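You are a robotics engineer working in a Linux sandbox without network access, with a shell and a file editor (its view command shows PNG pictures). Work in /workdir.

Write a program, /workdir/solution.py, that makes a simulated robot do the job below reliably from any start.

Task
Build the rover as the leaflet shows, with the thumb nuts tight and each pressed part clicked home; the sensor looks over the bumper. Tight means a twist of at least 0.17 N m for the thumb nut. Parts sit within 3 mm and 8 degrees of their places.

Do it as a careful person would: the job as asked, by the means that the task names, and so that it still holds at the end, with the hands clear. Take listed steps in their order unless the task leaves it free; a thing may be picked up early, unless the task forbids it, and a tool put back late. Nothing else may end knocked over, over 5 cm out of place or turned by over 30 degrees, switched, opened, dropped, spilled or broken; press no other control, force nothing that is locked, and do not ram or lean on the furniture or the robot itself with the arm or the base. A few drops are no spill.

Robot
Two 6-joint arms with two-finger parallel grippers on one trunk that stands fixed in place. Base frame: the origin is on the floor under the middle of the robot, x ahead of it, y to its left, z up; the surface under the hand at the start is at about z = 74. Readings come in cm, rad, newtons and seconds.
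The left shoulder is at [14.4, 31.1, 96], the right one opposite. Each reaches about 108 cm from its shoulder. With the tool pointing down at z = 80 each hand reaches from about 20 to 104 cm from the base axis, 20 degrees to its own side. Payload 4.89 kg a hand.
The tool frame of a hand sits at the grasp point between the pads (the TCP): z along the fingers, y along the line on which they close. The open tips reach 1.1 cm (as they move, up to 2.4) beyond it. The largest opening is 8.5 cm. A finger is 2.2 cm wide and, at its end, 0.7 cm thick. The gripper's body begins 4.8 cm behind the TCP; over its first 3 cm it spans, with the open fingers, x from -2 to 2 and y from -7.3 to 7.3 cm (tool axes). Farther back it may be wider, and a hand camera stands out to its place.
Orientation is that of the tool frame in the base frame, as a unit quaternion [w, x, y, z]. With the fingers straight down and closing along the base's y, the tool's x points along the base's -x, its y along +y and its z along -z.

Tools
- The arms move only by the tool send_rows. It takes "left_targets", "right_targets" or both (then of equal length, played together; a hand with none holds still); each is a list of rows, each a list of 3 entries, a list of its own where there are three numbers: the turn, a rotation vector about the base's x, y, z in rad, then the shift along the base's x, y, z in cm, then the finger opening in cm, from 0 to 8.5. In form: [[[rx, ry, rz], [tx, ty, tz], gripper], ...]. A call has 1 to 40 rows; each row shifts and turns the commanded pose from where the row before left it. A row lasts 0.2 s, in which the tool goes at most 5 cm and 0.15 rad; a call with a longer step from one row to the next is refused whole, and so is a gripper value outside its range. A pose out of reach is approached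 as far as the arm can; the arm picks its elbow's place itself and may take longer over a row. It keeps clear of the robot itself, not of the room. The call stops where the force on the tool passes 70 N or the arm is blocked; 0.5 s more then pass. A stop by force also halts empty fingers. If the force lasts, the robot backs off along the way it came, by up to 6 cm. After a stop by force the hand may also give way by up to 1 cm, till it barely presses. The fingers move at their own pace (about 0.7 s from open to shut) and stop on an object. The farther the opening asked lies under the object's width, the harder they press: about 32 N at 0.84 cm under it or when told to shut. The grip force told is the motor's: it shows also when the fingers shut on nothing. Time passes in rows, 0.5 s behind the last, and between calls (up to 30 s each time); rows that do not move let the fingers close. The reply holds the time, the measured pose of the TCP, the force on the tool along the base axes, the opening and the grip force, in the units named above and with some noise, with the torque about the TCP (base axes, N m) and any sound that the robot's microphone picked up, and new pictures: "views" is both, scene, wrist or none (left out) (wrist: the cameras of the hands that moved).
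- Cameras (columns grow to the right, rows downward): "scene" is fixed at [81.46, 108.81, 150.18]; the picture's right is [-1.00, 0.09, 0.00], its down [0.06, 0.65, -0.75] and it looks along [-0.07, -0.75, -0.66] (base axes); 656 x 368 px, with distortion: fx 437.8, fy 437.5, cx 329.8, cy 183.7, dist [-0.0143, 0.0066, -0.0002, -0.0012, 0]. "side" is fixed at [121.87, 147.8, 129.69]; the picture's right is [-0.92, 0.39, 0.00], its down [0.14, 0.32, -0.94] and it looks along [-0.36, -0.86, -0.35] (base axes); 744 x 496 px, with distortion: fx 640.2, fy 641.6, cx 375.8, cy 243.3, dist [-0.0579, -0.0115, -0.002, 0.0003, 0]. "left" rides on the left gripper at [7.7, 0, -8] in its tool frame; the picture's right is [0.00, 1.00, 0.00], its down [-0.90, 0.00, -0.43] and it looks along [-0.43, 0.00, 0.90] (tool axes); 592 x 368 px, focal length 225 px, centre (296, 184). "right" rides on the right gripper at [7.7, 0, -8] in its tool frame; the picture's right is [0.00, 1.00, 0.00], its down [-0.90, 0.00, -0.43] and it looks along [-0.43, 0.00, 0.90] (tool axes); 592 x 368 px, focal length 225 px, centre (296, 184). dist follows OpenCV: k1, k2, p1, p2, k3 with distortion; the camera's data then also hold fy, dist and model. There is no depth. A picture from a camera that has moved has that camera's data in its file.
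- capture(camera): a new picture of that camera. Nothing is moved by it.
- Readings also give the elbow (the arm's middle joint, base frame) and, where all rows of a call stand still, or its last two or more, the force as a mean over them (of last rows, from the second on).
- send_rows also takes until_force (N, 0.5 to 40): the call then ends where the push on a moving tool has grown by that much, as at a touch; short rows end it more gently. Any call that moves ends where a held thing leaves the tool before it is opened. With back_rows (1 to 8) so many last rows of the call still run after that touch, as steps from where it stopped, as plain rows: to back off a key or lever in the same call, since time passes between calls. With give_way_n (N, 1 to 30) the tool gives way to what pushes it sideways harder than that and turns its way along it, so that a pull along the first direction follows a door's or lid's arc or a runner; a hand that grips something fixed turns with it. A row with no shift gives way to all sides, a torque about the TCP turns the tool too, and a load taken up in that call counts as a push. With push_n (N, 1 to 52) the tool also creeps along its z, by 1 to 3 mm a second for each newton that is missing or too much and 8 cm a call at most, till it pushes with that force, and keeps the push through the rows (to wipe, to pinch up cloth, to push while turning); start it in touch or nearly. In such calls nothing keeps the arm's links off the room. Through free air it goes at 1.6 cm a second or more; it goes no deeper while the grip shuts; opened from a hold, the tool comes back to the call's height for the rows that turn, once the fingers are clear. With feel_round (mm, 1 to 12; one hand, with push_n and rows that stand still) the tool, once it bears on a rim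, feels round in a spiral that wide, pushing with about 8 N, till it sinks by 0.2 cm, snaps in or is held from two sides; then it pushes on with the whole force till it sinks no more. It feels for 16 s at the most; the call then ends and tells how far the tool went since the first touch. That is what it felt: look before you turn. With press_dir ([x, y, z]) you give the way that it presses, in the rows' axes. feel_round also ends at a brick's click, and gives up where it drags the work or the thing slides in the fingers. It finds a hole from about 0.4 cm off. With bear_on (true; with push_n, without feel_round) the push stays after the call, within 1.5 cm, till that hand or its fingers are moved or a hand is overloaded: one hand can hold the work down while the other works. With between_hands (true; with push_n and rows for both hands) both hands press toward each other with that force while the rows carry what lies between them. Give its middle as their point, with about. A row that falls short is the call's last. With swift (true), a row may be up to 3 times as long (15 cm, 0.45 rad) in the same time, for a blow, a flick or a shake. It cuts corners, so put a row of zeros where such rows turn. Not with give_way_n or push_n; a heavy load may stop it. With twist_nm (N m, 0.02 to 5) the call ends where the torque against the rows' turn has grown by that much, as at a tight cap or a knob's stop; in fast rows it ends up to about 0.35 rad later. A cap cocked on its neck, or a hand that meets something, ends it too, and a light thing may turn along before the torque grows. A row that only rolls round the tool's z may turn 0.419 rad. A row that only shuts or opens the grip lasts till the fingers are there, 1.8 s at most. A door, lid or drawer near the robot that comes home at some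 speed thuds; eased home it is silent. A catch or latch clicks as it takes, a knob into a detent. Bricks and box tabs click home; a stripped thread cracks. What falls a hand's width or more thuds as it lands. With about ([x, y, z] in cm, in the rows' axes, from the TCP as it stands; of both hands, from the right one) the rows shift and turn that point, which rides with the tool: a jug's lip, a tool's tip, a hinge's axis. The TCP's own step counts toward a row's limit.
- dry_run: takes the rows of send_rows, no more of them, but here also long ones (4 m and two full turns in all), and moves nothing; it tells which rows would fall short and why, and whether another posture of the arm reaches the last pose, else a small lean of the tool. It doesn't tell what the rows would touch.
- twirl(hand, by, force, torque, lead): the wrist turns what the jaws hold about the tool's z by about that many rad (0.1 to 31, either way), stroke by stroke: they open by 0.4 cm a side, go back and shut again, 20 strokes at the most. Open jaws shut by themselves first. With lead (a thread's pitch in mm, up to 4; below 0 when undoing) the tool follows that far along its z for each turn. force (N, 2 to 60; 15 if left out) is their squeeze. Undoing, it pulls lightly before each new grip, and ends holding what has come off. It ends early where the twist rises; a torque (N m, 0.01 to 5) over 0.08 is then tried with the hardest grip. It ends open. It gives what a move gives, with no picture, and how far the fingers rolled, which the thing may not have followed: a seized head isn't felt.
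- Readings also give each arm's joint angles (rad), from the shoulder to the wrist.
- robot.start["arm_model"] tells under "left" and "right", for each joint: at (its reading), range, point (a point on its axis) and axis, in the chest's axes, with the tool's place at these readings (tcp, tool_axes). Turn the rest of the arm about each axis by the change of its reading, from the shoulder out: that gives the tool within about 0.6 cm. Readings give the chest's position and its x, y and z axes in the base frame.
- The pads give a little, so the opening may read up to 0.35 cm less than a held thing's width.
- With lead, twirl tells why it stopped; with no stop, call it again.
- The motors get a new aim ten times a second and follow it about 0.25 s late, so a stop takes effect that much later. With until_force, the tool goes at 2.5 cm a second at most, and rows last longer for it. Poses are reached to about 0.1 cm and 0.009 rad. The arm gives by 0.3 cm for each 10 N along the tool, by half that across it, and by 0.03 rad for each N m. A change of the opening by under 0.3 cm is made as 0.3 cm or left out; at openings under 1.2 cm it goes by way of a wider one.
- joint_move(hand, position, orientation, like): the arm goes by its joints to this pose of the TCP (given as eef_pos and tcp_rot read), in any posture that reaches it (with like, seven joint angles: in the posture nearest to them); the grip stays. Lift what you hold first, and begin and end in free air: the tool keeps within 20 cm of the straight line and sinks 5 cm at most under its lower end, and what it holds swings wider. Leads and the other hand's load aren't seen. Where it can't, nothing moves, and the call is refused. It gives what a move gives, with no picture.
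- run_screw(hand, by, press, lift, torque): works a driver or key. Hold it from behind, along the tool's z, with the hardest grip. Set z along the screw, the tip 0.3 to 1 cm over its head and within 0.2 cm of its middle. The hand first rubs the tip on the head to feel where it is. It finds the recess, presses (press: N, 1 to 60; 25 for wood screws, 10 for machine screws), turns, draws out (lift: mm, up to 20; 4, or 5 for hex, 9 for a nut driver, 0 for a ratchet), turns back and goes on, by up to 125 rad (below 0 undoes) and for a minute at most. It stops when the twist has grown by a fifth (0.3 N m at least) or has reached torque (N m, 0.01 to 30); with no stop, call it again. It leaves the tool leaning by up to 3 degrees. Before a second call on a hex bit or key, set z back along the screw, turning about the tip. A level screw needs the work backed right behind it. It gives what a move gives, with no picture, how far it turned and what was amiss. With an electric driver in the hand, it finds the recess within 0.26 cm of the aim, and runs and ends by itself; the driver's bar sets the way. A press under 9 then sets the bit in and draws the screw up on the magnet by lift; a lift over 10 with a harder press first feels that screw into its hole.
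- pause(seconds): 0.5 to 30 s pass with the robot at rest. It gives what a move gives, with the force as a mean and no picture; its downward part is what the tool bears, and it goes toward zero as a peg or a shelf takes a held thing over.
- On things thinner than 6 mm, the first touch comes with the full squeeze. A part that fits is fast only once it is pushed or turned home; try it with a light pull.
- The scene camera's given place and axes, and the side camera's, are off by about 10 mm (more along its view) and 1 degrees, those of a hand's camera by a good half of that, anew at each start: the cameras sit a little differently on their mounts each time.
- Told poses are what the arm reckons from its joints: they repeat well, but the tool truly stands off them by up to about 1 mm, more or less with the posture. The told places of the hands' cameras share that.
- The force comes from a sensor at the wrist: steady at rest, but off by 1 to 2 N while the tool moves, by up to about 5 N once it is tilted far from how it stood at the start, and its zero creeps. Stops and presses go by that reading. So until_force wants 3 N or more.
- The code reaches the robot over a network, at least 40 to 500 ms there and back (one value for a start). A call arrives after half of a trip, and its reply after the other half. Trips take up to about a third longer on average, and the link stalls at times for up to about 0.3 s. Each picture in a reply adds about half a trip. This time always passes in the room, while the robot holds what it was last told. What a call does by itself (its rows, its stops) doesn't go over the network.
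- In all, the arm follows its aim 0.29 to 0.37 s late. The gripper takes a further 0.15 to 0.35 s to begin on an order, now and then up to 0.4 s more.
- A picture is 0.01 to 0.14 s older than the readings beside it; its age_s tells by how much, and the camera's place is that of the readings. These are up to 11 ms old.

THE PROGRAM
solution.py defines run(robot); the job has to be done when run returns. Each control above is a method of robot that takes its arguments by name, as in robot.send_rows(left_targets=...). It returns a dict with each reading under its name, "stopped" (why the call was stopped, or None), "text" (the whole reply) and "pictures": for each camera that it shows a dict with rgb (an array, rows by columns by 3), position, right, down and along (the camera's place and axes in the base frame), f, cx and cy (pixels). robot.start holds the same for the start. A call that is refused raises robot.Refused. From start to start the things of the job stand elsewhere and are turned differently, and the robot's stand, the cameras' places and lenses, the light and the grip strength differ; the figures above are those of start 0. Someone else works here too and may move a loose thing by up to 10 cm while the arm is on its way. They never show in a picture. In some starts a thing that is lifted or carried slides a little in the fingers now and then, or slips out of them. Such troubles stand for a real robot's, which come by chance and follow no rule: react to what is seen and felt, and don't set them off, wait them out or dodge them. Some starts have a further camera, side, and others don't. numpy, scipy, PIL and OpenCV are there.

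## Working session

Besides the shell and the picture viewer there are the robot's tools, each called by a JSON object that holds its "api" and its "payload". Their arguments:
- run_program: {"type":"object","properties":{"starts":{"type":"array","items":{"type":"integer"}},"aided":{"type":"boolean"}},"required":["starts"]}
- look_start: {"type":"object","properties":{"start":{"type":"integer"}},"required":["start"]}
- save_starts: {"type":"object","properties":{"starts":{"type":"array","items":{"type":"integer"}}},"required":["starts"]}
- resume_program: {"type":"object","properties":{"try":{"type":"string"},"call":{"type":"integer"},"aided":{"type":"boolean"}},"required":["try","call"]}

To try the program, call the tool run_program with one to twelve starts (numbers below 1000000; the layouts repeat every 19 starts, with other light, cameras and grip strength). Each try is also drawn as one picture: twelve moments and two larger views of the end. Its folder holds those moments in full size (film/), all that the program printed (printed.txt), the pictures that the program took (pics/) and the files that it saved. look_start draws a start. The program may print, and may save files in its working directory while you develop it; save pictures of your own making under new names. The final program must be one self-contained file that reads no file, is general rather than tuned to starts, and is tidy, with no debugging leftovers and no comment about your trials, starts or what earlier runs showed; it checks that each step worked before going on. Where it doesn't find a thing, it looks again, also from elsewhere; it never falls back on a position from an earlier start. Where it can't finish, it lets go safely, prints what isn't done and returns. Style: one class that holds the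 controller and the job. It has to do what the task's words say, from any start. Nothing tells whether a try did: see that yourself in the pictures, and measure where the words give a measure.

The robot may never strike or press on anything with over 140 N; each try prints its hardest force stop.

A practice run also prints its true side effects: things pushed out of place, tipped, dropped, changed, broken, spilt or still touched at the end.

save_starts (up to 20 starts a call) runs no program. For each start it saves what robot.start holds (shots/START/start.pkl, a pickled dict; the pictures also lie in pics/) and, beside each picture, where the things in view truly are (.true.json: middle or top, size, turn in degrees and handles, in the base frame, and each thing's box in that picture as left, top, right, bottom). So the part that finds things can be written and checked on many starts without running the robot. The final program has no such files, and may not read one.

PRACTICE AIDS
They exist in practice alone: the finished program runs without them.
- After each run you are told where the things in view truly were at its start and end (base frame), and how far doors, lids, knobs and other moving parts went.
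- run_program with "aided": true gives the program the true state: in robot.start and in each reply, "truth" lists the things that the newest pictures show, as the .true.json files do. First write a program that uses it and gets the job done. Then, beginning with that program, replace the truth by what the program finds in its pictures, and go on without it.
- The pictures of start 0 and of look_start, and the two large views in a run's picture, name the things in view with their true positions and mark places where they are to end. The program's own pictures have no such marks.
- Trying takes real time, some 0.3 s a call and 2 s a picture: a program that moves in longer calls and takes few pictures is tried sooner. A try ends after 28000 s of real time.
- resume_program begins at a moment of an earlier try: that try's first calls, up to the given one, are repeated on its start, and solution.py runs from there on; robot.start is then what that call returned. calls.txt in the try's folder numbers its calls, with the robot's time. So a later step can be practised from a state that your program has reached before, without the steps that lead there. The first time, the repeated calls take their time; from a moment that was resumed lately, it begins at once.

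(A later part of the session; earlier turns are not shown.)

```bash
cd /workdir; cat src/d_arm.py
```

```text
# ------------------------------------------------------------------------------------ the arms

SHOULDERS = {'left': np.array([6.0, 42.0, 96.0]), 'right': np.array([6.0, -42.0, 96.0])}
UPPER_ARM, FOREARM, WRIST_OFFSET, WRIST_LINK, TOOL_LENGTH = 42.5, 39.2, 13.4, 10.0, 24.2
ARM_RADIUS = 6.0


def posture(hand, tool):
    """The arm at this tool pose: reach to spare, roll and bend of the wrist, and points along it."""
    mirror = np.array([1, 1 if hand == 'left' else -1, 1])
    wrist = (apply(tool, -TOOL_LENGTH * Z) - SHOULDERS[hand]) * mirror
    plane = frame(turn=(heading(wrist) + np.arcsin(WRIST_OFFSET / max(np.hypot(*wrist[:2]), 20))) * Z)[:3, :3]
    wrist, axes = wrist @ plane, plane.T @ (tool[:3, :3] * np.outer(mirror, mirror))
    link = unit([-axes[2, 2], 0, axes[0, 2]])
    knee = (wrist - WRIST_LINK * link) * [1, 0, 1]
    stretch = np.linalg.norm(knee)
    bend = np.arccos(min(1, (stretch ** 2 + UPPER_ARM ** 2 - FOREARM ** 2) / (2 * stretch * UPPER_ARM)))
    elbow = UPPER_ARM * apply(frame(turn=-bend * Y), knee / stretch)
    chain = np.array([elbow, knee, wrist - WRIST_LINK * link, wrist, wrist + 9 * axes[:, 2]])
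    return Record(spare=UPPER_ARM + FOREARM - stretch, askew=abs(axes[1, 2]),
                  roll=np.arctan2(link @ axes[:, 1], -link @ axes[:, 0]) * mirror[1],
                  chain=chain @ plane.T * mirror + SHOULDERS[hand])


def reachable(hand, tool, spare=0.8):
    arm = posture(hand, tool)
    return spare < arm.spare < 60 and abs(arm.roll) < 2.9 and arm.askew < 0.9


@lru_cache(maxsize=None)
def gripper_shape(gap):
    """The fingers as they are, and the body and the camera with a margin."""
    return make_shape(*finger_solids(gap), block(BLACK, 2.1, 4.1, (-9.5, -4.8)),
                      turned(BLACK, [(-16, 4.4), (-8.5, 4.4)], sides=10), block(BLACK, (-6.2, 10.8), 2.8, (-12.5, -7.2)))


@lru_cache(maxsize=None)
def surface(kind):
    """Points all over the surface of a kind of thing."""
    shape = SHAPES[kind]
    spacing = max(0.35, shape.radius / 22)
    points = []
    for rings in shape.rings:
        rings = np.array([rings[0] * 0 + rings[0].mean(0), *rings, rings[-1] * 0 + rings[-1].mean(0)])
        for a, b, c, d in zip(*[r.reshape(-1, 3) for side in (rings[:-1], rings[1:])
                                for r in (side, np.roll(side, 1, axis=1))]):
            u, v = (np.linspace(0, 1, 2 + int(np.linalg.norm(sides, axis=1).max() / spacing))
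                    for sides in ([a - b, c - d], [a - c, b - d]))
            near, far = a + np.outer(u, b - a), c + np.outer(u, d - c)
            points.append((near + v[:, None, None] * (far - near)).reshape(-1, 3))
    points = np.vstack(points)
    return points[np.unique(np.rint(points / (0.6 * spacing)), axis=0, return_index=True)[1]]


def cloud_of(things):
    return np.vstack([np.zeros((0, 3))] + [apply(thing.pose, surface(thing.kind)) for thing in things])


def above_table(thing):
    return (thing.shape.ends[:, 0] @ thing.pose[2, :3]).min() + thing.pose[2, 3] - TABLE_HEIGHT


def clearance(hand, tool, gap, cloud, enough=1.0):
    """The room that gripper and arm keep from the table and the points, up to what is enough."""
    gripper = Record(shape=gripper_shape(round(gap, 1)), pose=tool)
    chain = posture(hand, tool).chain
    room = min(room_around(gripper, cloud, enough), chain[:, 2].min() - ARM_RADIUS - TABLE_HEIGHT,
               above_table(gripper) + 0.75 * (above_table(gripper) > 0.2))
    high = cloud[cloud[:, 2] > chain[:, 2].min() - ARM_RADIUS - enough]
    for a, b in zip(chain, chain[1:]) if len(high) else ():
        share = np.clip((high - a) @ (b - a) / ((b - a) @ (b - a)), 0, 1)
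        room = min(room, np.linalg.norm(high - a - np.outer(share, b - a), axis=1).min() - ARM_RADIUS)
    return room


def route(hand, start, goal, stride):
    """Poses from start to goal, a row apart; the tool rolls the way that the wrist allows."""
    swing = turn_between(start[:3, 2], goal[:3, 2])
    roll = turn_of(inverse(frame(turn=swing) @ start) @ goal)[2]
    allowed = posture(hand, goal).roll - posture(hand, start).roll
    roll = allowed + wrap(roll - allowed)
    count = int(np.ceil(max(distance(start, goal) / stride, np.hypot(np.linalg.norm(swing), roll) / 0.145, 1)))
    poses = []
    for share in np.arange(1, count + 1) / count:
        poses.append(frame(turn=share * swing) @ start @ frame(turn=share * roll * Z))
        poses[-1][:3, 3] = (1 - share) * start[:3, 3] + share * goal[:3, 3]
    return poses


def drawn_in(hand, tool, spare):
    """The tool moved toward the shoulder till the arm has this much reach to spare."""
    return shifted(tool, min(posture(hand, tool).spare - spare, 0) * along(outward(hand, tool[:3, 3])))


def pointing(yaw, lean=0.0):
    """The tool pointing down, but leaning toward yaw, with the camera on the far side from that."""
    return frame(turn=yaw * Z) @ frame(turn=(np.pi - lean) * Y)


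def backed(tool, way):
    """The tool drawn back along its fingers."""
    return tool @ frame(-way * Z)


def vantage(point, away, yaw, lean):
    """The tool pose from which the camera sees the point, clear of the fingers, from so far away."""
    tool = pointing(yaw, lean)
    return shifted(tool, point - apply(tool @ LENS, away * unit([0, -0.15, 1])))


def outward(hand, point):
    return heading(point - SHOULDERS[hand])


# ------------------------------------------------------------------------------------ grips

def pinch(width, middle, turns, seating=None, bites=(1.2, 0.9, 0.6, 0.3)):
    """Two faces to hold a part by: across its y axis, turned by any one of the turns.

    A bite is how far the finger tips go past the middle. The seating one is for putting the
    part in its place; a pinch without it only serves to carry the part.
    """
    return Record(width=width, frames=[frame(middle, turn) for turn in turns], seating=seating, bites=bites)


ACROSS, ENDWISE = [0 * Z], [TURN / 4 * Z]
ALL_ROUND = np.outer(np.radians(range(0, 180, 15)), Z)
PINCHES = {
    'motor': [pinch(2.4, (0.45, 0, 1.5), ACROSS, 0.3), pinch(2.4, (-1.7, 0, 1.0), ACROSS),
              pinch(6.75, (0, 0, 1.2), ENDWISE, bites=(0.7, 0.4))],
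    'clip': [pinch(4.2, (0, 0, 2.3), ACROSS, 0.4), *[pinch(1.8, (0, 1.3 * s, 2.4), ENDWISE) for s in SIDES]],
    'wheel': [pinch(5.6, (0, 0, 0), ACROSS, 0.9),
              *[pinch(5.6, (x, 0, 0), np.outer(np.radians(range(-35, 36, 5)), X), bites=(0.8, 0.4))
                for x in (-0.4, 0.4)],
              pinch(1.8, (0, 0, 0), ENDWISE, bites=(0.3, -0.4, -1.0, -1.4))],
    'bumper': [pinch(2.2, (0, 0, 1.2), ACROSS, 0.7), *[pinch(2.2, (2.5 * s, 0, 1.2), ACROSS) for s in SIDES]],
    'battery': [pinch(7.0, (0, 0, 1.4), ENDWISE, 0.35), *[pinch(3.4, (x, 0, 1.3), ACROSS) for x in (0, -1.3, 1.3)]],
    'spacer': [pinch(1.6, (0, 0, 2.4), ALL_ROUND, 0.4)],
    'deck': [pinch(1.2, (0, 0.3, 0.95), ACROSS, 0.4)],
    'nut': [pinch(2.5, (0, 0, 0.6), ALL_ROUND, 0.35)],
    'sensor': [pinch(4.2, (0, 0, 1.9), ENDWISE, 0.4), pinch(2.1, (0, -0.25, 1.8), ACROSS)],
    'controller': [pinch(4.8, (0, 0, 1.1), ACROSS, 0.6), pinch(5.6, (0, 0, 1.1), ENDWISE, 0.6)],
    'antenna': [pinch(1.45, (0, 0, 2.0), ALL_ROUND, 0.8)],
    'beacon': [pinch(2.2, (0, 0, 1.2), ALL_ROUND, 0.8)],
}


def grips_of(faces, pitch, bite):
    """Tool poses, in the part's frame, that take a pinch at a pitch about its axis, either way round."""
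    reach = frame(turn=(np.pi + pitch) * Y) @ frame((bite - finger_tip(faces.width)) * Z)
    return [Record(pose=base @ reach @ frame(turn=side * Z), width=faces.width,
                   opening=min(faces.width + 1.3, 8.5), release=min(faces.width + 0.7, 8.5))
            for base in faces.frames for side in (0, np.pi)]


def lean_of(tool):
    return float(np.arccos(np.clip(-tool[2, 2], -1, 1)))


def grip_cost(tool, gap, cloud, least, roll=0.0):
    """How awkward it is to come down into this pose; inf where it can't be done."""
    if not all(reachable('left', backed(tool, way), 0.2) for way in (0, 4)):
        return np.inf
    arm = posture('left', tool)
    room = min(clearance('left', backed(tool, way), gap, cloud) for way in (0, 1.5, 3.5))
    return 2 * (1 - room) + 0.1 * (arm.roll - roll) ** 2 + 0.6 * max(1.5 - arm.spare, 0) if room > least else np.inf


def seating_grips(thing, target, cloud):
    """The best grip to pick the thing up by, and the same as it is to be at the target; or None."""
    options = []
    alike = SIGNS[thing.kind][3] < TURN
    for faces in PINCHES[thing.kind]:
        grips = grips_of(faces, 0, faces.seating) if faces.seating and thing.pose[2, 2] > 0.98 else []
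        picks = [grip_cost(thing.pose @ grip.pose, grip.opening, cloud, 0.3) for grip in grips]
        places = [grip_cost(target @ grip.pose, grip.release, cloud, 0.05, -1.3 * (thing.kind == 'nut')) for grip in grips]
        options += [(picks[i] + places[k], grips[i], grips[k])
                    for i, k in product(range(len(grips)), repeat=2) if alike or i == k]
    cost, pick, place = min(options, key=lambda option: option[0], default=(np.inf, None, None))
    return (pick, place) if cost < np.inf else None


def carrying_grip(thing, cloud):
    """A grip, leaning as little as may be, to pick the thing up by and set it down upright."""
    options = []
    for (rank, faces), pitch in product(enumerate(PINCHES[thing.kind]), np.radians(range(-60, 61, 5))):
        for bite in faces.bites:
            for grip in grips_of(faces, pitch, bite):
                tool = thing.pose @ grip.pose
                lean = max(lean_of(tool), abs(pitch))
                if lean < 1.1:
                    options.append((2 * lean + 0.8 * (1.2 - bite) + 0.3 * min(rank, 1), grip, tool))
    best = (np.inf, None)
    for base, grip, tool in sorted(options, key=lambda option: option[0]):
        if base >= best[0]:
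            break
        cost = base + grip_cost(tool, grip.opening, cloud, 0.2)
        if cost < best[0] and above_table(Record(shape=gripper_shape(grip.width), pose=tool)) > 0.2:
            best = (cost, grip)
    return best[1]
```

```bash
cd /workdir; sed -n 1,420p src/f_job.py
```

```text
# ------------------------------------------------------------------------------------ the job

def step(kind, base, place, entry, pressed=False):
    """A part's place on its base, and how far from there it is still free."""
    return Record(kind=kind, base=base, place=place, entry=entry, pressed=pressed, part=None, done=False)


def leaflet_steps():
    return [
        *[step('motor', 'chassis', upright(3.975 * s, 0, 1.65, np.pi * (s < 0)), 1.3) for s in SIDES],
        *[step('clip', 'chassis', upright(4.5 * s, 0, 1.5), 1.3, True) for s in SIDES],
        *[step('wheel', 'chassis', upright(7.1 * s, 0, 2.85, np.pi * (s < 0)), 1.2, True) for s in SIDES[::-1]],
        step('bumper', 'chassis', upright(0, -7.5, 1.5), 1.2, True),
        step('battery', 'chassis', upright(0, 4.71, 1.5), 0.8),
        *[step('spacer', 'chassis', upright(x, y, 1.5), 5.45) for x, y in STUDS],
        step('deck', 'chassis', upright(0, DECK_Y, 5.1), 1.85),
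        *[step('nut', 'chassis', upright(x, y, 5.5), 1.45) for x, y in STUDS],
        step('sensor', 'deck', upright(0, -6.5, 0.4), 0.85, True),
        step('controller', 'deck', upright(0, 0.3, 0.4), 1.1, True),
        step('beacon', 'deck', upright(-4.2, 5.7, 0.4), 0.95, True),
        step('antenna', 'deck', upright(4.2, 5.7, 0.4), 0.95, True)]


KIT = {'deck': 1, 'full rack': 1, 'bumper': 1, 'battery': 1, 'controller': 1, 'sensor': 1, 'motor': 2,
       'beacon': 1, 'clip': 2, 'antenna': 1, 'nut': 3, 'spacer': 3}
# Reach and bearing of the left hand for views of the whole table, as seen from its shoulder.
OVERVIEWS = ((74, 0.0), (57, -0.5), (78, -0.3), (62, 0.25), (52, -0.85), (42, -0.3))
LIKELY = 0.48
THREAD_PITCH_MM, THREAD_LENGTH, TIGHT_NM = 0.8, 0.48, 0.23
STEADY = np.array([0.03, 0.03, 0, 0, 0, 0.003])
IN_PLACE = np.array([0.2, 0.2, 0.2, 0.03, 0.03, 0.03])
IN_HAND = np.array([0.03, 0.05, 0.5, 0.01, 0.02, 0.01])


class RoverBuilder:
    """Moves the arms, keeps track of the things on the table, and works through the leaflet."""

    def __init__(self, robot):
        self.robot = robot
        self.readings = dict(robot.start)
        self.aim = {hand: self.tool(hand) for hand in SHOULDERS}
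        self.opening = {hand: min(self.gap(hand), 8.5) for hand in SHOULDERS}
        self.mount = np.eye(4)
        self.things = []
        self.rover = []
        self.overviews = []
        self.held = None
        self.clicks = 0
        self.steps = leaflet_steps()

    # -------------------------------------------------------------------------------- moving

    def call(self, control, **arguments):
        reply = getattr(self.robot, control)(**arguments)
        self.readings.update(reply)
        self.clicks += 'snap' in str(reply.get('heard'))
        return reply

    def tool(self, hand='left'):
        w, x, y, z = self.readings[f'{hand}_tcp_rot']
        return frame(self.readings[f'{hand}_eef_pos'], Rotation.from_quat([x, y, z, w]).as_rotvec())

    def gap(self, hand='left'):
        return self.readings[f'{hand}_finger_gap']

    def move(self, goal, hand='left', stride=4.5, **options):
        """Go straight to the goal; gives the reason if the arm stopped on the way."""
        poses = [self.aim[hand]] + route(hand, self.aim[hand], goal, stride)
        rows = [[turn_of(b @ inverse(a)).tolist(), (b - a)[:3, 3].tolist(), float(self.opening[hand])]
                for a, b in zip(poses, poses[1:])]
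        for first in range(0, len(rows), 40):
            stopped = self.call('send_rows', **{f'{hand}_targets': rows[first:first + 40]}, **options)['stopped']
            if stopped:
                self.aim[hand] = self.tool(hand)
                return stopped
        self.aim[hand] = goal
        return None

    def go(self, goal, hand='left', stride=4.5, **options):
        """A move that has to get through."""
        stopped = self.move(goal, hand, stride, **options)
        self.check_load()
        if stopped:
            raise RuntimeError(f'the {hand} hand was stopped: {stopped}')
        reached = self.tool(hand)
        if distance(reached, goal) > 0.15:
            self.aim[hand] = reached

    def check_load(self):
        if self.held and self.gap() < self.held.width - 0.6:
            part, self.held = self.held, None
            part.pose, part.lost = self.tool() @ part.in_hand, True
            raise RuntimeError(f'the {part.kind} slipped out of the fingers')

    def push(self, force, rows=5, **options):
        """Press along the fingers for a moment; a push of 1 N takes the load off again."""
        still = [[[0, 0, 0], [0, 0, 0], float(self.opening['left'])]] * rows
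        self.call('send_rows', left_targets=still, push_n=force, **options)
        self.aim['left'] = self.tool()

    def set_fingers(self, opening, hand='left'):
        self.opening[hand] = opening
        self.move(self.aim[hand], hand)

    def obstacles(self, *but):
        return cloud_of([thing for thing in self.things if not among(thing, (self.held, *but))])

    def room(self, tool, cloud, hand='left', enough=1.2):
        """The room that the hand and its load would have at this pose."""
        room = clearance(hand, tool, max(self.gap(hand), self.opening[hand]), cloud, enough)
        if self.held and hand == 'left':
            load = Record(shape=self.held.shape, pose=tool @ self.held.in_hand)
            room = min(room, room_around(load, cloud, enough), above_table(load))
        return room

    def way_to(self, goal, hand='left'):
        """Corners of a free way to the goal, or None."""
        start, cloud = self.aim[hand], self.obstacles()
        least = min(self.room(end, cloud, hand) for end in (start, goal)) - 0.1
        for height, spare in ((0, 0), (85, 2), (89, 3), (95, 5), (95, 15), (105, 12), (108, 25)):
            corners = [drawn_in(hand, shifted(end, max(height - end[2, 3], 0) * Z), spare)
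                       for end in (start, goal) if height] + [goal]
            poses = [pose for a, b in zip([start] + corners, corners) for pose in route(hand, a, b, 1.5)]
            if all(reachable(hand, pose, 0.1) and self.room(pose, cloud, hand) > least for pose in poses):
                return corners
        return None

    def travel(self, goal, hand='left'):
        corners = self.way_to(goal, hand)
        if corners is None:
            raise RuntimeError(f'the {hand} hand has no free way')
        for corner in corners:
            if not np.allclose(corner, self.aim[hand], atol=0.01):
                self.go(corner, hand)

    # -------------------------------------------------------------------------------- looking

    def look(self):
        picture = self.call('capture', camera='left')['pictures']['left']
        view = make_view(picture, self.mount, self.gap())
        if self.held:
            self.held.pose = view.tool @ self.held.in_hand
        return view

    def look_at(self, point, away, turn=0.0, lean=0.0):
        """A view of the point from the first free place near the wanted one, or None."""
        cloud = self.obstacles()
        for farther, more, aside in product((0, 4, 10), (0, 0.3, 0.6), (0, -0.4, 0.4)):
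            tool = vantage(point, away + farther, outward('left', point) + turn + aside, lean + more)
            if reachable('left', tool) and self.room(tool, cloud, enough=2.5) > 2 and self.way_to(tool):
                self.travel(tool)
                return self.look()
        return None

    def overview(self, reach, bearing):
        self.travel(shifted(pointing(bearing - 0.4), SHOULDERS['left'] + reach * along(bearing) + 11 * Z))
        return self.look()

    def all_of(self, kind):
        return [thing for thing in self.things if thing.kind == kind]

    def calibrate(self, views, blurs):
        """Fit the place of the camera on the hand together with all things known."""
        fit(self.things, views, self.things, ON_TABLE, blurs, calibrate=True)
        self.mount = inverse(views[0].told) @ views[0].pose

    def take_stock(self, kind, count, views):
        """Find so many things of a kind, taking further views of the table while some are missing."""
        rests = [frame(DECK_RISER * Z)] if kind == 'deck' else [np.eye(4)]
        while True:
            found = [thing for thing in find(kind, views, self.things, rests) if thing.likeness > LIKELY]
            if len(found) >= count:
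                self.things += found[:count]
                return
            if len(self.overviews) == len(OVERVIEWS):
                raise RuntimeError(f'no {kind} was found')
            self.overviews.append(self.overview(*OVERVIEWS[len(self.overviews)]))
            views.append(self.overviews[-1])

    def survey(self):
        """Find everything on the table."""
        self.go(shifted(pointing(0.0), SHOULDERS['right'] + [36, 2, 12]), 'right')
        self.set_fingers(8.5)
        self.overviews = [self.overview(*place) for place in OVERVIEWS[:2]]
        views = list(self.overviews)
        self.take_stock('chassis', 1, views)
        self.rover = self.things[:1]
        centre = apply(self.rover[0].pose, 1.5 * Z)
        self.things.append(find_leaflet(views, self.things, centre))
        for turn, lean in ((-1.6, 0.2), (-0.2, -0.15), (0.3, 0.5), (1.8, 0.2)):
            views += filter(None, [self.look_at(centre, 21, turn, lean)])
        self.calibrate(views, (10, 6, 3, 2))
        for kind, count in KIT.items():
            self.take_stock(kind, count, views)
            if kind == 'bumper':
                self.calibrate(views, (4, 2, 1))
        rack = self.all_of('full rack')[0]
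        rack.kind, rack.shape = 'rack', SHAPES['rack']
        self.things += [make_thing('wheel', rack.pose @ frame(slot)) for slot in RACK_SLOTS]
        views += filter(None, [self.look_at(centre_of(rack), 22, turn, 0.3) for turn in (-0.7, 0.5)])
        for wheel in self.all_of('wheel'):
            self.face_cap(wheel, views[-2:])
        self.calibrate(views, (3, 2, 1, 0.8))

    def face_cap(self, wheel, views):
        """Settle which way round a wheel stands."""
        ways = [make_thing('wheel', wheel.pose @ frame(turn=turn * Z)) for turn in (0, np.pi)]
        others = self.others(wheel)
        fit(ways, views, others, ON_TABLE)
        masks = [covered(view, [view.fingers]) for view in views]
        wheel.pose = max(ways, key=lambda way: rate(way, views, masks)).pose

    def others(self, thing):
        return [other for other in self.things if other is not thing]

    def shows(self, thing, view, freedom=ON_TABLE):
        """Whether the view shows the thing about where it should be; if so, its pose is refined."""
        trial, others = make_thing(thing.kind, thing.pose), self.others(thing)
        freedom = freedom * [1, 1, 1, 1, 1, SIGNS[thing.kind][3] > 0]
        fit([trial], [view], others, freedom, (5, 2.5, 1.2, 0.8))
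        if trial.support < 0.3:
            return False
        thing.pose = trial.pose
        return True

    def find_again(self, thing, view=None):
        """Search for a part that isn't where it was: in this view, around its last place, then all over."""
        last, others = centre_of(thing), self.others(thing)
        last[2] = TABLE_HEIGHT + 1
        sights = [lambda: view] + [lambda turn=turn: self.look_at(last, 27, turn) for turn in (0, 1.2, -1.2)]
        sights += [lambda place=place: self.overview(*place) for place in OVERVIEWS]
        views = []
        for sight in sights:
            views += filter(None, [sight()])
            found = find(thing.kind, views[-3:], others, [frame(DECK_RISER * Z)] if thing.kind == 'deck' else [np.eye(4)])
            if found and found[0].likeness > LIKELY:
                thing.pose, thing.lost = found[0].pose, False
                return
        raise RuntimeError(f'the {thing.kind} was not found again')

    def track_rover(self, view, freedom=STEADY):
        """Refit the rover, as far as it is built, as one body; False if the view doesn't show it there."""
        body = joined(self.rover)
        others = [thing for thing in self.things if not among(thing, self.rover)]
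        fit([body], [view], others, freedom, (3, 1.5, 0.8) if freedom is STEADY else (8, 4, 2, 1, 0.8))
        if body.support > 0.3:
            self.move_rover(body.pose)
        self.support = body.support
        return body.support > 0.3

    def move_rover(self, pose):
        change = pose @ inverse(self.rover[0].pose)
        for part in self.rover:
            part.pose = change @ part.pose

    def locate_rover(self):
        """Take a good look at the rover, which may have shifted."""
        for turn in (0, 1.2, -1.2):
            view = self.look_at(apply(self.rover[0].pose, 3 * Z), 23, turn)
            if view and self.track_rover(view, ON_TABLE):
                return
        raise RuntimeError('the rover was not found again')

    def measure_load(self, view):
        """Refit the held part in the fingers."""
        fit([self.held], [view], self.things, IN_HAND, (5, 2.5, 1.2, 0.8), axes=view.tool)
        self.held.in_hand = inverse(view.tool) @ self.held.pose

    # -------------------------------------------------------------------------------- handling

    def pick(self, part, grip):
        """Take the part up by this grip; False if it has turned out to be elsewhere."""
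        planned = part.pose
        self.opening['left'] = grip.opening
        self.travel(backed(planned @ grip.pose, 4.5))
        view = self.look()
        if not self.shows(part, view):
            self.find_again(part, view)
        if distance(part.pose, planned) > 0.6 or np.linalg.norm(turn_of(inverse(planned) @ part.pose)) > 0.15:
            return False
        tool = part.pose @ grip.pose
        self.go(backed(tool, 3.5))
        self.go(tool, stride=0.5, until_force=8)
        self.set_fingers(max(grip.width - 1.2, 0))
        if abs(self.gap() - grip.width + 0.1) > 0.4:
            part.lost = True
            raise RuntimeError(f'the fingers missed the {part.kind}')
        self.held, part.grip, part.width = part, grip, self.gap()
        part.in_hand = inverse(self.tool()) @ part.pose
        part.in_hand[1, 3] = inverse(grip.pose)[1, 3]
        self.go(shifted(tool, 3 * Z), stride=1.0)
        return True

    def let_go(self, opening):
        """Open the fingers and draw back."""
        part, self.held = self.held, None
        part.pose = self.tool() @ part.in_hand
        self.set_fingers(opening)
        self.go(backed(self.tool(), 4.5), stride=1.5)

    def free_places(self, near):
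        """Spots of bare table that the upright hand reaches, the nearest first."""
        spots = SHOULDERS['left'] * [1, 1, 0] + TABLE_HEIGHT * Z + square(86, 58)
        reach = np.linalg.norm(spots[:, :2] - SHOULDERS['left'][:2], axis=1)
        spots = spots[(reach > 45) & (reach < 86)]
        around = spots[:, None] + square(4.5, 4)
        bare = np.zeros(around.shape[:2], bool)
        for view in self.overviews:
            pixels = project(view, around)
            bare |= within(view, pixels, 0) & (tint(view, BLUE, pixels) > 0.5)
        cloud = self.obstacles()
        spots = [spot for spot in spots[bare.all(1)] if np.linalg.norm((cloud - spot)[:, :2], axis=1).min() > 6]
        return sorted(spots, key=lambda spot: np.linalg.norm(spot - near))

    def set_down_nearer(self, grip, target=None):
        """Put the held part on the table where it can be taken up straight from above."""
        part, cloud = self.held, self.obstacles()
        if part.kind == 'wheel':
            closing = part.in_hand[1, :3] if grip.width > 3 else np.cross(X, part.in_hand[2, :3])
            closing = closing * np.sign(closing[1])
            part.in_hand = part.in_hand @ frame(turn=np.arctan2(closing[2], closing[1]) * X)
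        self.measure_load(self.look())
        height = -part.shape.corners[0, 2]
        for spot in self.free_places(part.pose[:3, 3])[:12]:
            options = []
            for yaw in np.arange(12) * TURN / 12:
                rest = upright(*spot[:2], TABLE_HEIGHT + height, yaw)
                cost = grip_cost(rest @ inverse(part.in_hand), grip.release, cloud, 0.5)
                options += [(cost, rest)] if cost < np.inf else []
            for _, rest in sorted(options, key=lambda option: option[0]):
                tool = rest @ inverse(part.in_hand)
                if (target is None or seating_grips(make_thing(part.kind, rest), target, cloud)) and self.way_to(shifted(tool, 2 * Z)):
                    self.travel(shifted(tool, 2 * Z))
                    self.measure_load(self.look())
                    tool = rest @ inverse(part.in_hand)
                    self.go(shifted(tool, 0.8 * Z))
                    self.move(shifted(tool, -0.3 * Z), stride=0.1, until_force=3.5)
                    self.let_go(grip.opening)
                    part.pose = rest
                    return
        raise RuntimeError(f'there is no room to set the {part.kind} down')

    def fetch(self, part, target):
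        """Get the part into the hand, gripped so that it can go to the target; gives the grip."""
        for _ in range(6):
            cloud = self.obstacles(part)
            grips = seating_grips(part, target, cloud)
            grip = grips[0] if grips else carrying_grip(part, cloud)
            if grip is None:
                raise RuntimeError(f'the {part.kind} is out of reach')
            if self.pick(part, grip):
                if grips:
                    part.in_hand = part.in_hand @ grip.pose @ inverse(grips[1].pose)
                    return grips[1]
                self.set_down_nearer(grip, target)
        raise RuntimeError(f'the {part.kind} could not be taken up')

    # -------------------------------------------------------------------------------- assembling

    def target(self, step):
        return self.all_of(step.base)[0].pose @ step.place

    def line_up(self, step, offset, hover=0.0):
        """Hold the part exactly at this offset from its place; gives the tool pose for the place."""
        part = self.held
        for _ in range(4):
            above = shifted(self.target(step) @ inverse(part.in_hand), offset + hover * Z)
            if distance(above, self.aim['left']) > 1:
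                self.travel(shifted(above, 1.5 * Z))
            self.go(above, stride=0.5)
            view = self.look()
            self.measure_load(view)
            if not self.track_rover(view):
                self.locate_rover()
                continue
            tool = self.target(step) @ inverse(part.in_hand)
            if distance(shifted(tool, offset + hover * Z), above) < 0.3:
                self.go(shifted(tool, offset), stride=0.5)
                return tool
        raise RuntimeError(f'the {part.kind} could not be lined up')

    def lower_into_place(self, step, short=0.0):
        """Lower the held part till it bears, at most so far short of its place; feel for the way if it catches."""
        for _ in range(3):
            tool = self.line_up(step, (step.entry + 0.5) * Z)
            for feeling in ({}, None, {'feel_round': 4}):
                if feeling is None:
                    self.push(7)
                    self.push(1, rows=2)
                elif feeling:
                    self.push(10, **feeling)
                    self.push(1, rows=2)
                height = self.tool()[2, 3]
                self.move(shifted(self.aim['left'], (tool[2, 3] - 0.4 - height) * Z), stride=0.2, until_force=5)
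                self.check_load()
                if (self.tool() - tool)[2, 3] < short + 0.25:
                    return
            self.go(shifted(self.aim['left'], (tool[2, 3] + step.entry + 0.5 - self.tool()[2, 3]) * Z), stride=0.5)
        raise RuntimeError(f'the {step.kind} would not go into its place')

    def press(self, forces, clicks):
        """Press harder and harder till a new click is heard or the fingers slide."""
        height = self.tool()[2, 3]
        for force in forces:
            if self.clicks == clicks and height - self.tool()[2, 3] < 0.2:
                self.push(force)
        self.push(1)

    def press_with_fingertips(self, step, clicks):
        top = step.part.shape.corners[-1, 2] + finger_tip(0)
        tool = self.aim['left'].copy()
        tool[:3, 3] = apply(self.target(step), [0, 0.4 * (step.kind == 'controller'), top])
        self.go(shifted(tool, 3 * Z))
        self.set_fingers(0)
        self.move(shifted(tool, -0.5 * Z), stride=0.25, until_force=5)
        self.press((30, 45), clicks)
        self.go(shifted(tool, 3 * Z), stride=1.5)

    def set_in(self, step, grip):
        """Put the held part into its place from above, and click it home if it is a pressed one."""
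```

```bash
cd /workdir; sed -n 420,900p src/f_job.py; cat dev/hooks.py dev/build.py
```

```text
        """Put the held part into its place from above, and click it home if it is a pressed one."""
        clicks = self.clicks
        self.lower_into_place(step)
        if step.pressed:
            self.press((20, 30, 38), clicks)
        self.let_go(grip.release)
        self.inspect(step)
        if step.pressed and self.clicks == clicks:
            self.press_with_fingertips(step, clicks)
            if self.clicks == clicks:
                raise RuntimeError(f'the {step.kind} did not click home')

    def mount_wheel(self, step, grip):
        """Slide the held wheel onto its shaft, then squeeze it home against the back of its motor."""
        clicks, out = self.clicks, self.target(step)[:3, 0]
        tool = self.line_up(step, (step.entry + 0.5) * out, hover=4.0)
        self.move(shifted(tool, -0.15 * out), stride=0.1, until_force=8)
        self.check_load()
        self.let_go(grip.release)
        for tilt in (0.0, 0.07):
            self.opening['left'] = 8.1
            self.travel(shifted(self.squeezing_pose(step, tilt), 3 * Z))
            self.inspect(step, 0.4)
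            tool = self.squeezing_pose(step, tilt)
            self.go(shifted(tool, 2 * Z))
            if not self.move(tool, stride=0.2, until_force=5):
                for g in THRESH:
                    self.set_fingers(8.1)
                    self.set_fingers(g)
                    if self.clicks > clicks: break
                self.set_fingers(8.1)
            self.go(shifted(tool, 3 * Z), stride=1.5)
            if self.clicks > clicks:
                return self.inspect(step)
        raise RuntimeError('the wheel did not click home')

    def squeezing_pose(self, step, tilt):
        """One finger between the two motors and the other over the wheel's cap, lower by the tilt."""
        motor_back = self.target(step) @ frame((0.35 - abs(step.place[0, 3]), 0, 0.6), tilt * Y)
        tools = [motor_back @ frame((8.1 / 2, 0, finger_tip(7.4))) @ pointing(s * TURN / 4) for s in SIDES]
        cloud = cloud_of([thing for thing in self.things if not among(thing, self.rover + [step.part])])
        return min(tools, key=lambda tool: grip_cost(tool, 8.1, cloud, 0.1))

    def twist(self):
        return -float(np.dot(self.readings['left_wrist_torque'], self.tool()[:3, 2]))

    def screw_on(self, step, grip):
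        """Set the held nut on its stud, run it down the thread and tighten it."""
        self.lower_into_place(step, THREAD_LENGTH)
        start = self.tool()
        part, self.held = self.held, None
        part.pose = self.target(step)
        for _ in range(6):
            stopped = self.call('twirl', hand='left', by=31, lead=THREAD_PITCH_MM, torque=0.07)['stopped']
            self.aim['left'], self.opening['left'] = self.tool(), grip.opening
            if self.gap() < grip.width - 0.6:
                part.lost = True
                raise RuntimeError('the nut came off its stud')
            if stopped and self.tighten(grip):
                self.go(backed(self.tool(), 4.5), stride=1.5)
                return self.inspect(step)
            start[:3, 3] = self.tool()[:3, 3]
            self.go(start.copy())
        raise RuntimeError('the nut did not come tight')

    def tighten(self, grip):
        """Turn the nut on in small steps, bearing down on it a little; tells whether it came tight."""
        level, twists = self.aim['left'], [self.twist()]
        self.set_fingers(0)
        self.push(5, rows=3)
        while twists[-1] - twists[0] < TIGHT_NM and (len(twists) < 5 or twists[-1] > twists[-5] + 0.03):
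            self.move(self.aim['left'] @ frame(turn=0.08 * Z))
            twists.append(self.twist())
        self.push(1, rows=2)
        self.set_fingers(grip.opening)
        self.twists = np.array(twists) - twists[0]
        return max(twists) - twists[0] > TIGHT_NM - 0.03

    def inspect(self, step, allowed=0.3):
        """Check by sight that the part sits in its place."""
        part = step.part
        for turn in (None, 0.8, -0.8):
            view = self.look() if turn is None else self.look_at(centre_of(part), 20, turn)
            if view and self.track_rover(view, ON_TABLE):
                part.pose = self.target(step)
                fit([part], [view], self.things, IN_PLACE * [1, 1, 1, 1, 1, SIGNS[part.kind][3] > 0])
                off = inverse(self.target(step)) @ part.pose
                if part.support > 0.25 and distance(off, np.eye(4)) < allowed and np.linalg.norm(turn_of(off)) < 0.1:
                    return
        part.lost = part.support < 0.4
        raise RuntimeError(f'the {part.kind} does not sit in its place')

    def install(self, step):
        loose = [part for part in self.all_of(step.kind) if not among(part, self.rover)]
        step.part = step.part or min(loose, key=lambda part: np.linalg.norm(part.pose[:3, 3] - SHOULDERS['left']))
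        grip = self.fetch(step.part, self.target(step))
        {'wheel': self.mount_wheel, 'nut': self.screw_on}.get(step.kind, self.set_in)(step, grip)
        if step.kind != 'deck':
            step.part.pose = self.target(step)
        self.rover.append(step.part)
        step.done = True

    def recover(self):
        """Get clear after a setback, and look for whatever is no longer where it was."""
        if not self.held:
            self.set_fingers(min(self.gap() + 0.6, 8.5))
        self.aim['left'] = self.tool()
        self.move(backed(self.tool(), 5), stride=1.0, until_force=15)
        if self.held:
            self.set_down_nearer(self.held.grip)
        self.set_fingers(8.5)
        for thing in self.things:
            if thing.lost:
                self.find_again(thing)
        self.locate_rover()

    def build(self):
        self.survey()
        for step in self.steps:
            for attempt in range(4):
                try:
                    if step.done:
                        break
                    if attempt:
                        self.recover()
                    self.install(step)
                except RuntimeError as trouble:
                    print(f'Setback: {trouble}.')
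            if not step.done:
                break
        self.travel(drawn_in('left', shifted(self.aim['left'], (100 - self.aim['left'][2, 3]) * Z), 25))
        print('Not done:', [step.kind for step in self.steps if not step.done])


THRESH = (6.8, 6.7, 6.6, 6.5, 5.5)


def run(robot):
    RoverBuilder(robot).build()


# ================================================================ development hooks
import pickle as _pk, time as _time, os as _os, traceback as _tb, glob as _glob
np.set_printoptions(precision=2, suppress=True, linewidth=200)
_LOG = open('log.txt', 'a'); _N = {'call': 0, 'snap': 0}
def log(*a):
    print(*a, file=_LOG, flush=True)
def _p(T): return f'{T[:3,3]} r{np.degrees(turn_of(T)).round(1)}'
_B = RoverBuilder
_SKIP = {'stopped', 'text', 't', 'pictures', 'truth', 'taken', 'chest position', 'chest axes'}
_call0 = _B.call
def _call(self, control, **k):
    r = _call0(self, control, **k); _N['call'] += 1
    if control == 'capture':
        cam = k['camera']; p = dict(r['pictures'][cam]); p['truth'] = r.get('truth')
        p.update(mount=self.mount, gap=self.gap(), things=[(t.kind, t.pose) for t in self.things], held=None if not self.held else ([t is self.held for t in self.things].index(True), self.held.in_hand))
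        p['jpg'] = cv2.imencode('.png', p.pop('rgb'))[1]
        _pk.dump(p, open(f"s{_N['call']:04d}.pkl", 'wb')); log(f"  #{_N['call']} look")
    else:
        h = 'right' if 'right_targets' in k or k.get('hand') == 'right' else 'left'
        extra = {a: b for a, b in r.items() if a not in _SKIP and not a.startswith(('left_', 'right_')) and 'joints allow' not in a}
        extra = {a[-22:]: b for a, b in extra.items() if not a.startswith('stopped in')}
        opts = {a: b for a, b in k.items() if not a.endswith('targets')}
        rows = k.get(h + '_targets', [])
        log(f"  #{_N['call']} t{r.get('t')} {control[:5]} {h[0]} n{len(rows)} {np.sum([x[1] for x in rows],0) if rows else ''} {opts or ''} -> {r[h+'_eef_pos']} F{np.array(r[h+'_contact_force']).round(1)} M{np.array(r[h+'_wrist_torque'])} g{r[h+'_finger_gap']}/{r[h+'_grip_force']}", extra or '', 'STOP ' + r['stopped'][29:90] if r['stopped'] else '')
    return r
_B.call = _call
def _wrap(name, before=None, after=None):
    f = getattr(_B, name, None)
    if f is None: return
    def g(self, *a, **k):
        m = before(self, *a, **k) if before else None
        r = f(self, *a, **k)
        if after: after(self, m, r, *a, **k)
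        return r
    setattr(_B, name, g)
def _moved(self, m, r, goal, hand='left', *a, **k):
    T = self.tool(hand); e = T[:3, 3] - goal[:3, 3]
    log(f'      err {e} {turn_of(T @ inverse(goal)).round(3).tolist()}')
if VERBOSE: _wrap('move', None, _moved)
_wrap('shows', lambda s, t, *a, **k: t.pose, lambda s, m, r, t, *a, **k: log(f' shows {t.kind} {r} d {_p(inverse(m) @ t.pose)}'))
_wrap('measure_load', lambda s, *a: s.held.in_hand, lambda s, m, r, *a: log(f' load {s.held.kind} sup{s.held.support:.2f} d {(s.held.in_hand - m)[:3,3]} r{np.degrees(turn_of(s.held.in_hand @ inverse(m))).round(1)}'))
_wrap('track_rover', lambda s, *a: s.rover[0].pose, lambda s, m, r, *a: log(f' track {r} sup{s.support:.2f} d {_p(inverse(m) @ s.rover[0].pose)}'))
_wrap('tighten', None, lambda s, m, r, *a: log(f' TIGHTEN {r} {s.twists}'))
_wrap('recover', lambda s: log(' RECOVER'))
_print = print
def print(*a, **k):
    _print(*a, **k)
    if 'file' not in k: log(' PRINT', *a)
_wrap('pick', lambda s, p, g: log(f' pick {p.kind} at {p.pose[:3,3]} w{g.width} lean{np.degrees(lean_of(p.pose @ g.pose)):.0f} spare{posture("left", p.pose @ g.pose).spare:.1f} roll{posture("left", p.pose @ g.pose).roll:.1f}'))
_wrap('find_again', lambda s, t, *a: log(f' FIND AGAIN {t.kind}'), lambda s, m, r, t, *a: log(f' found {t.kind} {_p(t.pose)}'))
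_wrap('inspect', None, lambda s, m, r, st, *a: log(f' INSPECT {st.kind} {r} sup{st.part.support:.2f} {_p(inverse(s.target(st)) @ st.part.pose)} clicks {s.clicks}'))
def _surveyed(s, *a):
    log('mount', _p(s.mount))
    for t in s.things: log(f'   {t.kind} {t.pose[:3,3]} {np.degrees(heading(t.pose[:3,0])):.0f} like{getattr(t,"likeness",0):.2f} sup{t.support:.2f}')
_wrap('survey', None, _surveyed)
def _save(s, tag):
    d = {k: v for k, v in vars(s).items() if k not in ('robot', 'readings', 'survey', 'steps_all')}
    _pk.dump((d, _N['call']), open(f'state_{tag}.pkl', 'wb')); log(f"== {tag} after call {_N['call']} cpu {_time.process_time():.0f}")
_wrap('install', lambda s, st: _save(s, f'{[x is st for x in s.steps].index(True):02d}_{st.kind}'))
def restore(robot, path):
    b = _B(robot); d, n = _pk.load(open(_glob.glob('/workdir/runs/' + path)[0], 'rb')); _N['call'] = n
    steps = b.steps; vars(b).update(d)
    for new, old in zip(steps, b.steps): new.part = old.part; new.done = getattr(old, 'done', old.part is not None)
    b.steps = steps
    for t in b.things: t.shape = SHAPES[t.kind]; t.lost = getattr(t, 'lost', False)
    b.survey = lambda: None; b.steps_all = b.steps
    return b
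import sys,glob
# build.py [final | script.py] 
s=''.join(open(f).read() for f in sorted(glob.glob('/workdir/src/[a-z]_*.py')))
if sys.argv[1:]!=['final']:
    s+='\nVERBOSE=%s\n'%('-v' in sys.argv)+open('/workdir/dev/hooks.py').read()
    for f in sys.argv[1:]:
        if f.endswith('.py'): s+='\n'+open(f).read()
open('/workdir/solution.py','w').write(s); compile(s,'s','exec')
```

```bash
cd /workdir; ls runs/; grep -n "" runs/017_start0/log.txt | sed -n '/14_nut/,$p' | cut -c1-260 | head -70; nproc; free -g
```

```text
002_start0
003_start0
004_start0
005_start1
005_start10
005_start11
005_start12
005_start2
005_start3
005_start4
005_start5
005_start6
005_start7
005_start8
005_start9
006_start0
007_start0
008_start0
009_start0
010_start0
011_start0
012_start0
013_start0
014_start0
015_start0
016_start0
017_start0
352:== 14_nut after call 374 cpu 25
353: pick nut at [52.94 10.7  74.  ] w2.5 lean0 spare36.6 roll0.1
354:  #375 t923.4 send_ l n8 [-23.66 -21.09  -5.5 ]  -> [52.85, 10.7, 81.1] F[1.8 0.3 0.4] M[-0.04  0.29  0.04] g3.84/0.1  
355:  #376 look
356: shows nut True d [ 0.08 -0.01 -0.  ] r[-0. -0. -0.]
357:  #377 t924.7 send_ l n1 [ 0.08 -0.02 -1.  ]  -> [53.03, 10.72, 80.09] F[ 1.6 -0.2  0.3] M[0.01 0.26 0.04] g3.84/0.1  
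358:  #378 t927.0 send_ l n7 [ 0.  -0.  -3.5] {'until_force': 8} -> [53.0, 10.63, 76.58] F[1.7 0.3 0.2] M[-0.07  0.28  0.05] g3.84/0.1  
359:  #379 t928.7 send_ l n1 [0. 0. 0.]  -> [53.0, 10.63, 76.59] F[2.  0.3 0.5] M[-0.07  0.3   0.04] g2.48/31.3  
360:  #380 t930.1 send_ l n3 [0. 0. 3.]  -> [52.98, 10.66, 79.6] F[ 1.4  0.1 -0.6] M[-0.03  0.22  0.02] g2.48/32.0  
361:  #381 t932.0 send_ l n14 [37.1  20.6   5.88]  -> [66.3, 18.06, 81.68] F[ 1.3  0.  -0.1] M[-0.02  0.19  0.03] g1.31/0.0  STOP  the held thing left the tool; the commanded pose is now the 
362: PRINT Setback: the nut slipped out of the fingers.
363: RECOVER
364:  #382 t933.4 send_ l n1 [0. 0. 0.]  -> [66.31, 18.07, 81.68] F[ 1.3  0.2 -0.2] M[-0.04  0.19  0.02] g1.91/0.0  
365:  #383 t936.3 send_ l n6 [-0.02  0.03  5.  ] {'until_force': 15} -> [66.27, 18.09, 86.66] F[ 1.3 -0.2 -0.5] M[0.03 0.21 0.02] g1.91/0.1  
366:  #384 t938.1 send_ l n1 [0. 0. 0.]  -> [66.27, 18.09, 86.67] F[ 1.5  0.  -0.6] M[0.01 0.23 0.02] g8.51/0.0  
367: FIND AGAIN nut
368:  #385 t940.0 send_ l n5 [-0.2   0.03  6.13]  -> [66.07, 18.1, 92.78] F[ 1.1  0.2 -0.5] M[-0.06  0.17  0.03] g8.51/0.0  
369:  #386 look
370:  #387 t943.1 send_ l n9 [ 0.06 -0.25  0.  ]  -> [66.14, 17.91, 92.79] F[1.3 0.1 0. ] M[-0.03  0.2   0.02] g8.51/0.0  
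371:  #388 look
372:  #389 t947.8 send_ l n17 [0.16 0.4  0.  ]  -> [66.32, 18.27, 92.8] F[1.9 0.2 0.4] M[-0.03  0.29  0.02] g8.51/0.0  
373:  #390 look
374:  #391 t950.8 send_ l n9 [13.7  23.73 14.19]  -> [80.02, 41.98, 106.99] F[ 1.7  0.  -0.2] M[0.   0.27 0.04] g8.51/0.0  
375:  #392 look
376:  #393 t953.9 send_ l n9 [-23.98 -27.33   0.  ]  -> [56.06, 14.59, 107.0] F[1.9 0.7 0.3] M[-0.12  0.29  0.04] g8.51/0.1  
377:  #394 look
378:  #395 t956.4 send_ l n6 [24.49  4.28  0.  ]  -> [80.59, 18.85, 107.0] F[ 1.7 -0.2 -0.2] M[0.01 0.24 0.05] g8.51/0.0  
379:  #396 look
380:  #397 t959.8 send_ l n10 [-14.44  38.39   0.  ]  -> [66.2, 57.32, 107.03] F[1.6 0.  0. ] M[-0.01  0.24  0.  ] g8.51/0.0  
381:  #398 look
382:  #399 t964.1 send_ l n14 [-25.75 -54.41   0.  ]  -> [40.38, 2.77, 107.08] F[ 1.6  0.  -0.1] M[0.   0.25 0.04] g8.51/0.0  
383:  #400 look
384:  #401 t966.8 send_ l n7 [ 5.74 26.82 -0.08]  -> [46.12, 29.64, 106.94] F[ 1.5  0.4 -0.1] M[-0.05  0.24  0.03] g8.51/0.1  
385:  #402 look
386: PRINT Setback: the nut was not found again.
387: RECOVER
388:  #403 t968.4 send_ l n1 [0. 0. 0.]  -> [46.12, 29.6, 106.94] F[1.5 0.1 0. ] M[-0.02  0.23  0.03] g8.51/0.2  
389:  #404 t971.2 send_ l n6 [0.   0.03 5.  ] {'until_force': 15} -> [46.11, 29.7, 111.89] F[1.4 0.3 0. ] M[-0.06  0.21  0.03] g8.51/0.1  
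390:  #405 t972.3 send_ l n1 [0. 0. 0.]  -> [46.11, 29.7, 111.88] F[1.5 0.2 0. ] M[-0.04  0.23  0.03] g8.51/0.0  
391: FIND AGAIN nut
392:  #406 t974.6 send_ l n7 [ 19.97 -11.5  -19.13]  -> [66.04, 18.16, 92.78] F[1.6 0.1 0.1] M[-0.06  0.25  0.05] g8.51/0.0  
393:  #407 look
394:  #408 t977.7 send_ l n9 [ 0.06 -0.25  0.  ]  -> [66.19, 17.93, 92.86] F[1.5 0.5 0.4] M[-0.07  0.23  0.04] g8.51/0.2  
395:  #409 look
396:  #410 t982.4 send_ l n17 [0.16 0.4  0.  ]  -> [66.33, 18.27, 92.83] F[ 1.9 -0.2 -0.2] M[0.02 0.28 0.05] g8.51/0.0  
397:  #411 look
398:  #412 t985.6 send_ l n9 [13.7  23.73 14.19]  -> [80.05, 42.05, 107.03] F[ 1.1  0.1 -0.1] M[-0.04  0.17  0.04] g8.51/0.0  
399:  #413 look
400:  #414 t988.8 send_ l n9 [-23.98 -27.33   0.  ]  -> [56.07, 14.66, 107.0] F[1.8 0.2 0.2] M[-0.04  0.29  0.03] g8.51/0.1  
401:  #415 look
402:  #416 t991.5 send_ l n6 [24.49  4.28  0.  ]  -> [80.56, 18.93, 107.02] F[ 1.1  0.  -0.4] M[-0.05  0.18  0.05] g8.51/0.0  
403:  #417 look
404:  #418 t994.9 send_ l n10 [-14.44  38.39   0.  ]  -> [66.11, 57.3, 107.05] F[1.7 0.  0.1] M[0.   0.25 0.04] g8.51/0.0  
405:  #419 look
406:  #420 t999.1 send_ l n14 [-25.75 -54.41   0.  ]  -> [40.37, 2.85, 107.02] F[ 1.9  0.6 -0.1] M[-0.08  0.31  0.03] g8.51/0.0  
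407:  #421 look
408:  #422 t1001.9 send_ l n7 [ 5.81 26.65  0.  ]  -> [46.23, 29.54, 106.98] F[ 1.6 -0.6  0. ] M[0.07 0.24 0.02] g8.51/0.1  
409:  #423 look
410: PRINT Setback: the nut was not found again.
411: RECOVER
412:  #424 t1003.4 send_ l n1 [0. 0. 0.]  -> [46.26, 29.51, 106.99] F[ 1.6 -0.5 -0.1] M[0.05 0.23 0.03] g8.51/0.1  
413:  #425 t1006.3 send_ l n5 [0. 0. 5.] {'until_force': 15} -> [46.2, 29.5, 111.98] F[ 1.4  0.  -0.3] M[0.   0.21 0.02] g8.51/0.1  
414:  #426 t1007.3 send_ l n1 [0. 0. 0.]  -> [46.2, 29.5, 111.98] F[ 1.4  0.  -0.3] M[0.01 0.21 0.02] g8.51/0.1  
415: FIND AGAIN nut
416:  #427 t1009.6 send_ l n7 [ 19.83 -11.38 -19.18]  -> [66.05, 18.05, 92.83] F[ 1.5  0.3 -0.1] M[-0.05  0.22  0.05] g8.51/0.1  
417:  #428 look
418:  #429 t1012.6 send_ l n9 [ 0.06 -0.25  0.  ]  -> [66.18, 17.85, 92.91] F[ 1.2  0.3 -0.1] M[-0.05  0.17  0.03] g8.51/0.1  
419:  #430 look
420:  #431 t1017.4 send_ l n17 [0.16 0.4  0.  ]  -> [66.26, 18.2, 92.87] F[ 1.6 -0.3  0. ] M[0.02 0.21 0.03] g8.51/0.0  
421:  #432 look
2
               total        used        free      shared  buff/cache   available
Mem:               3           0           3           0           0           3
Swap:              0           0           0
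```

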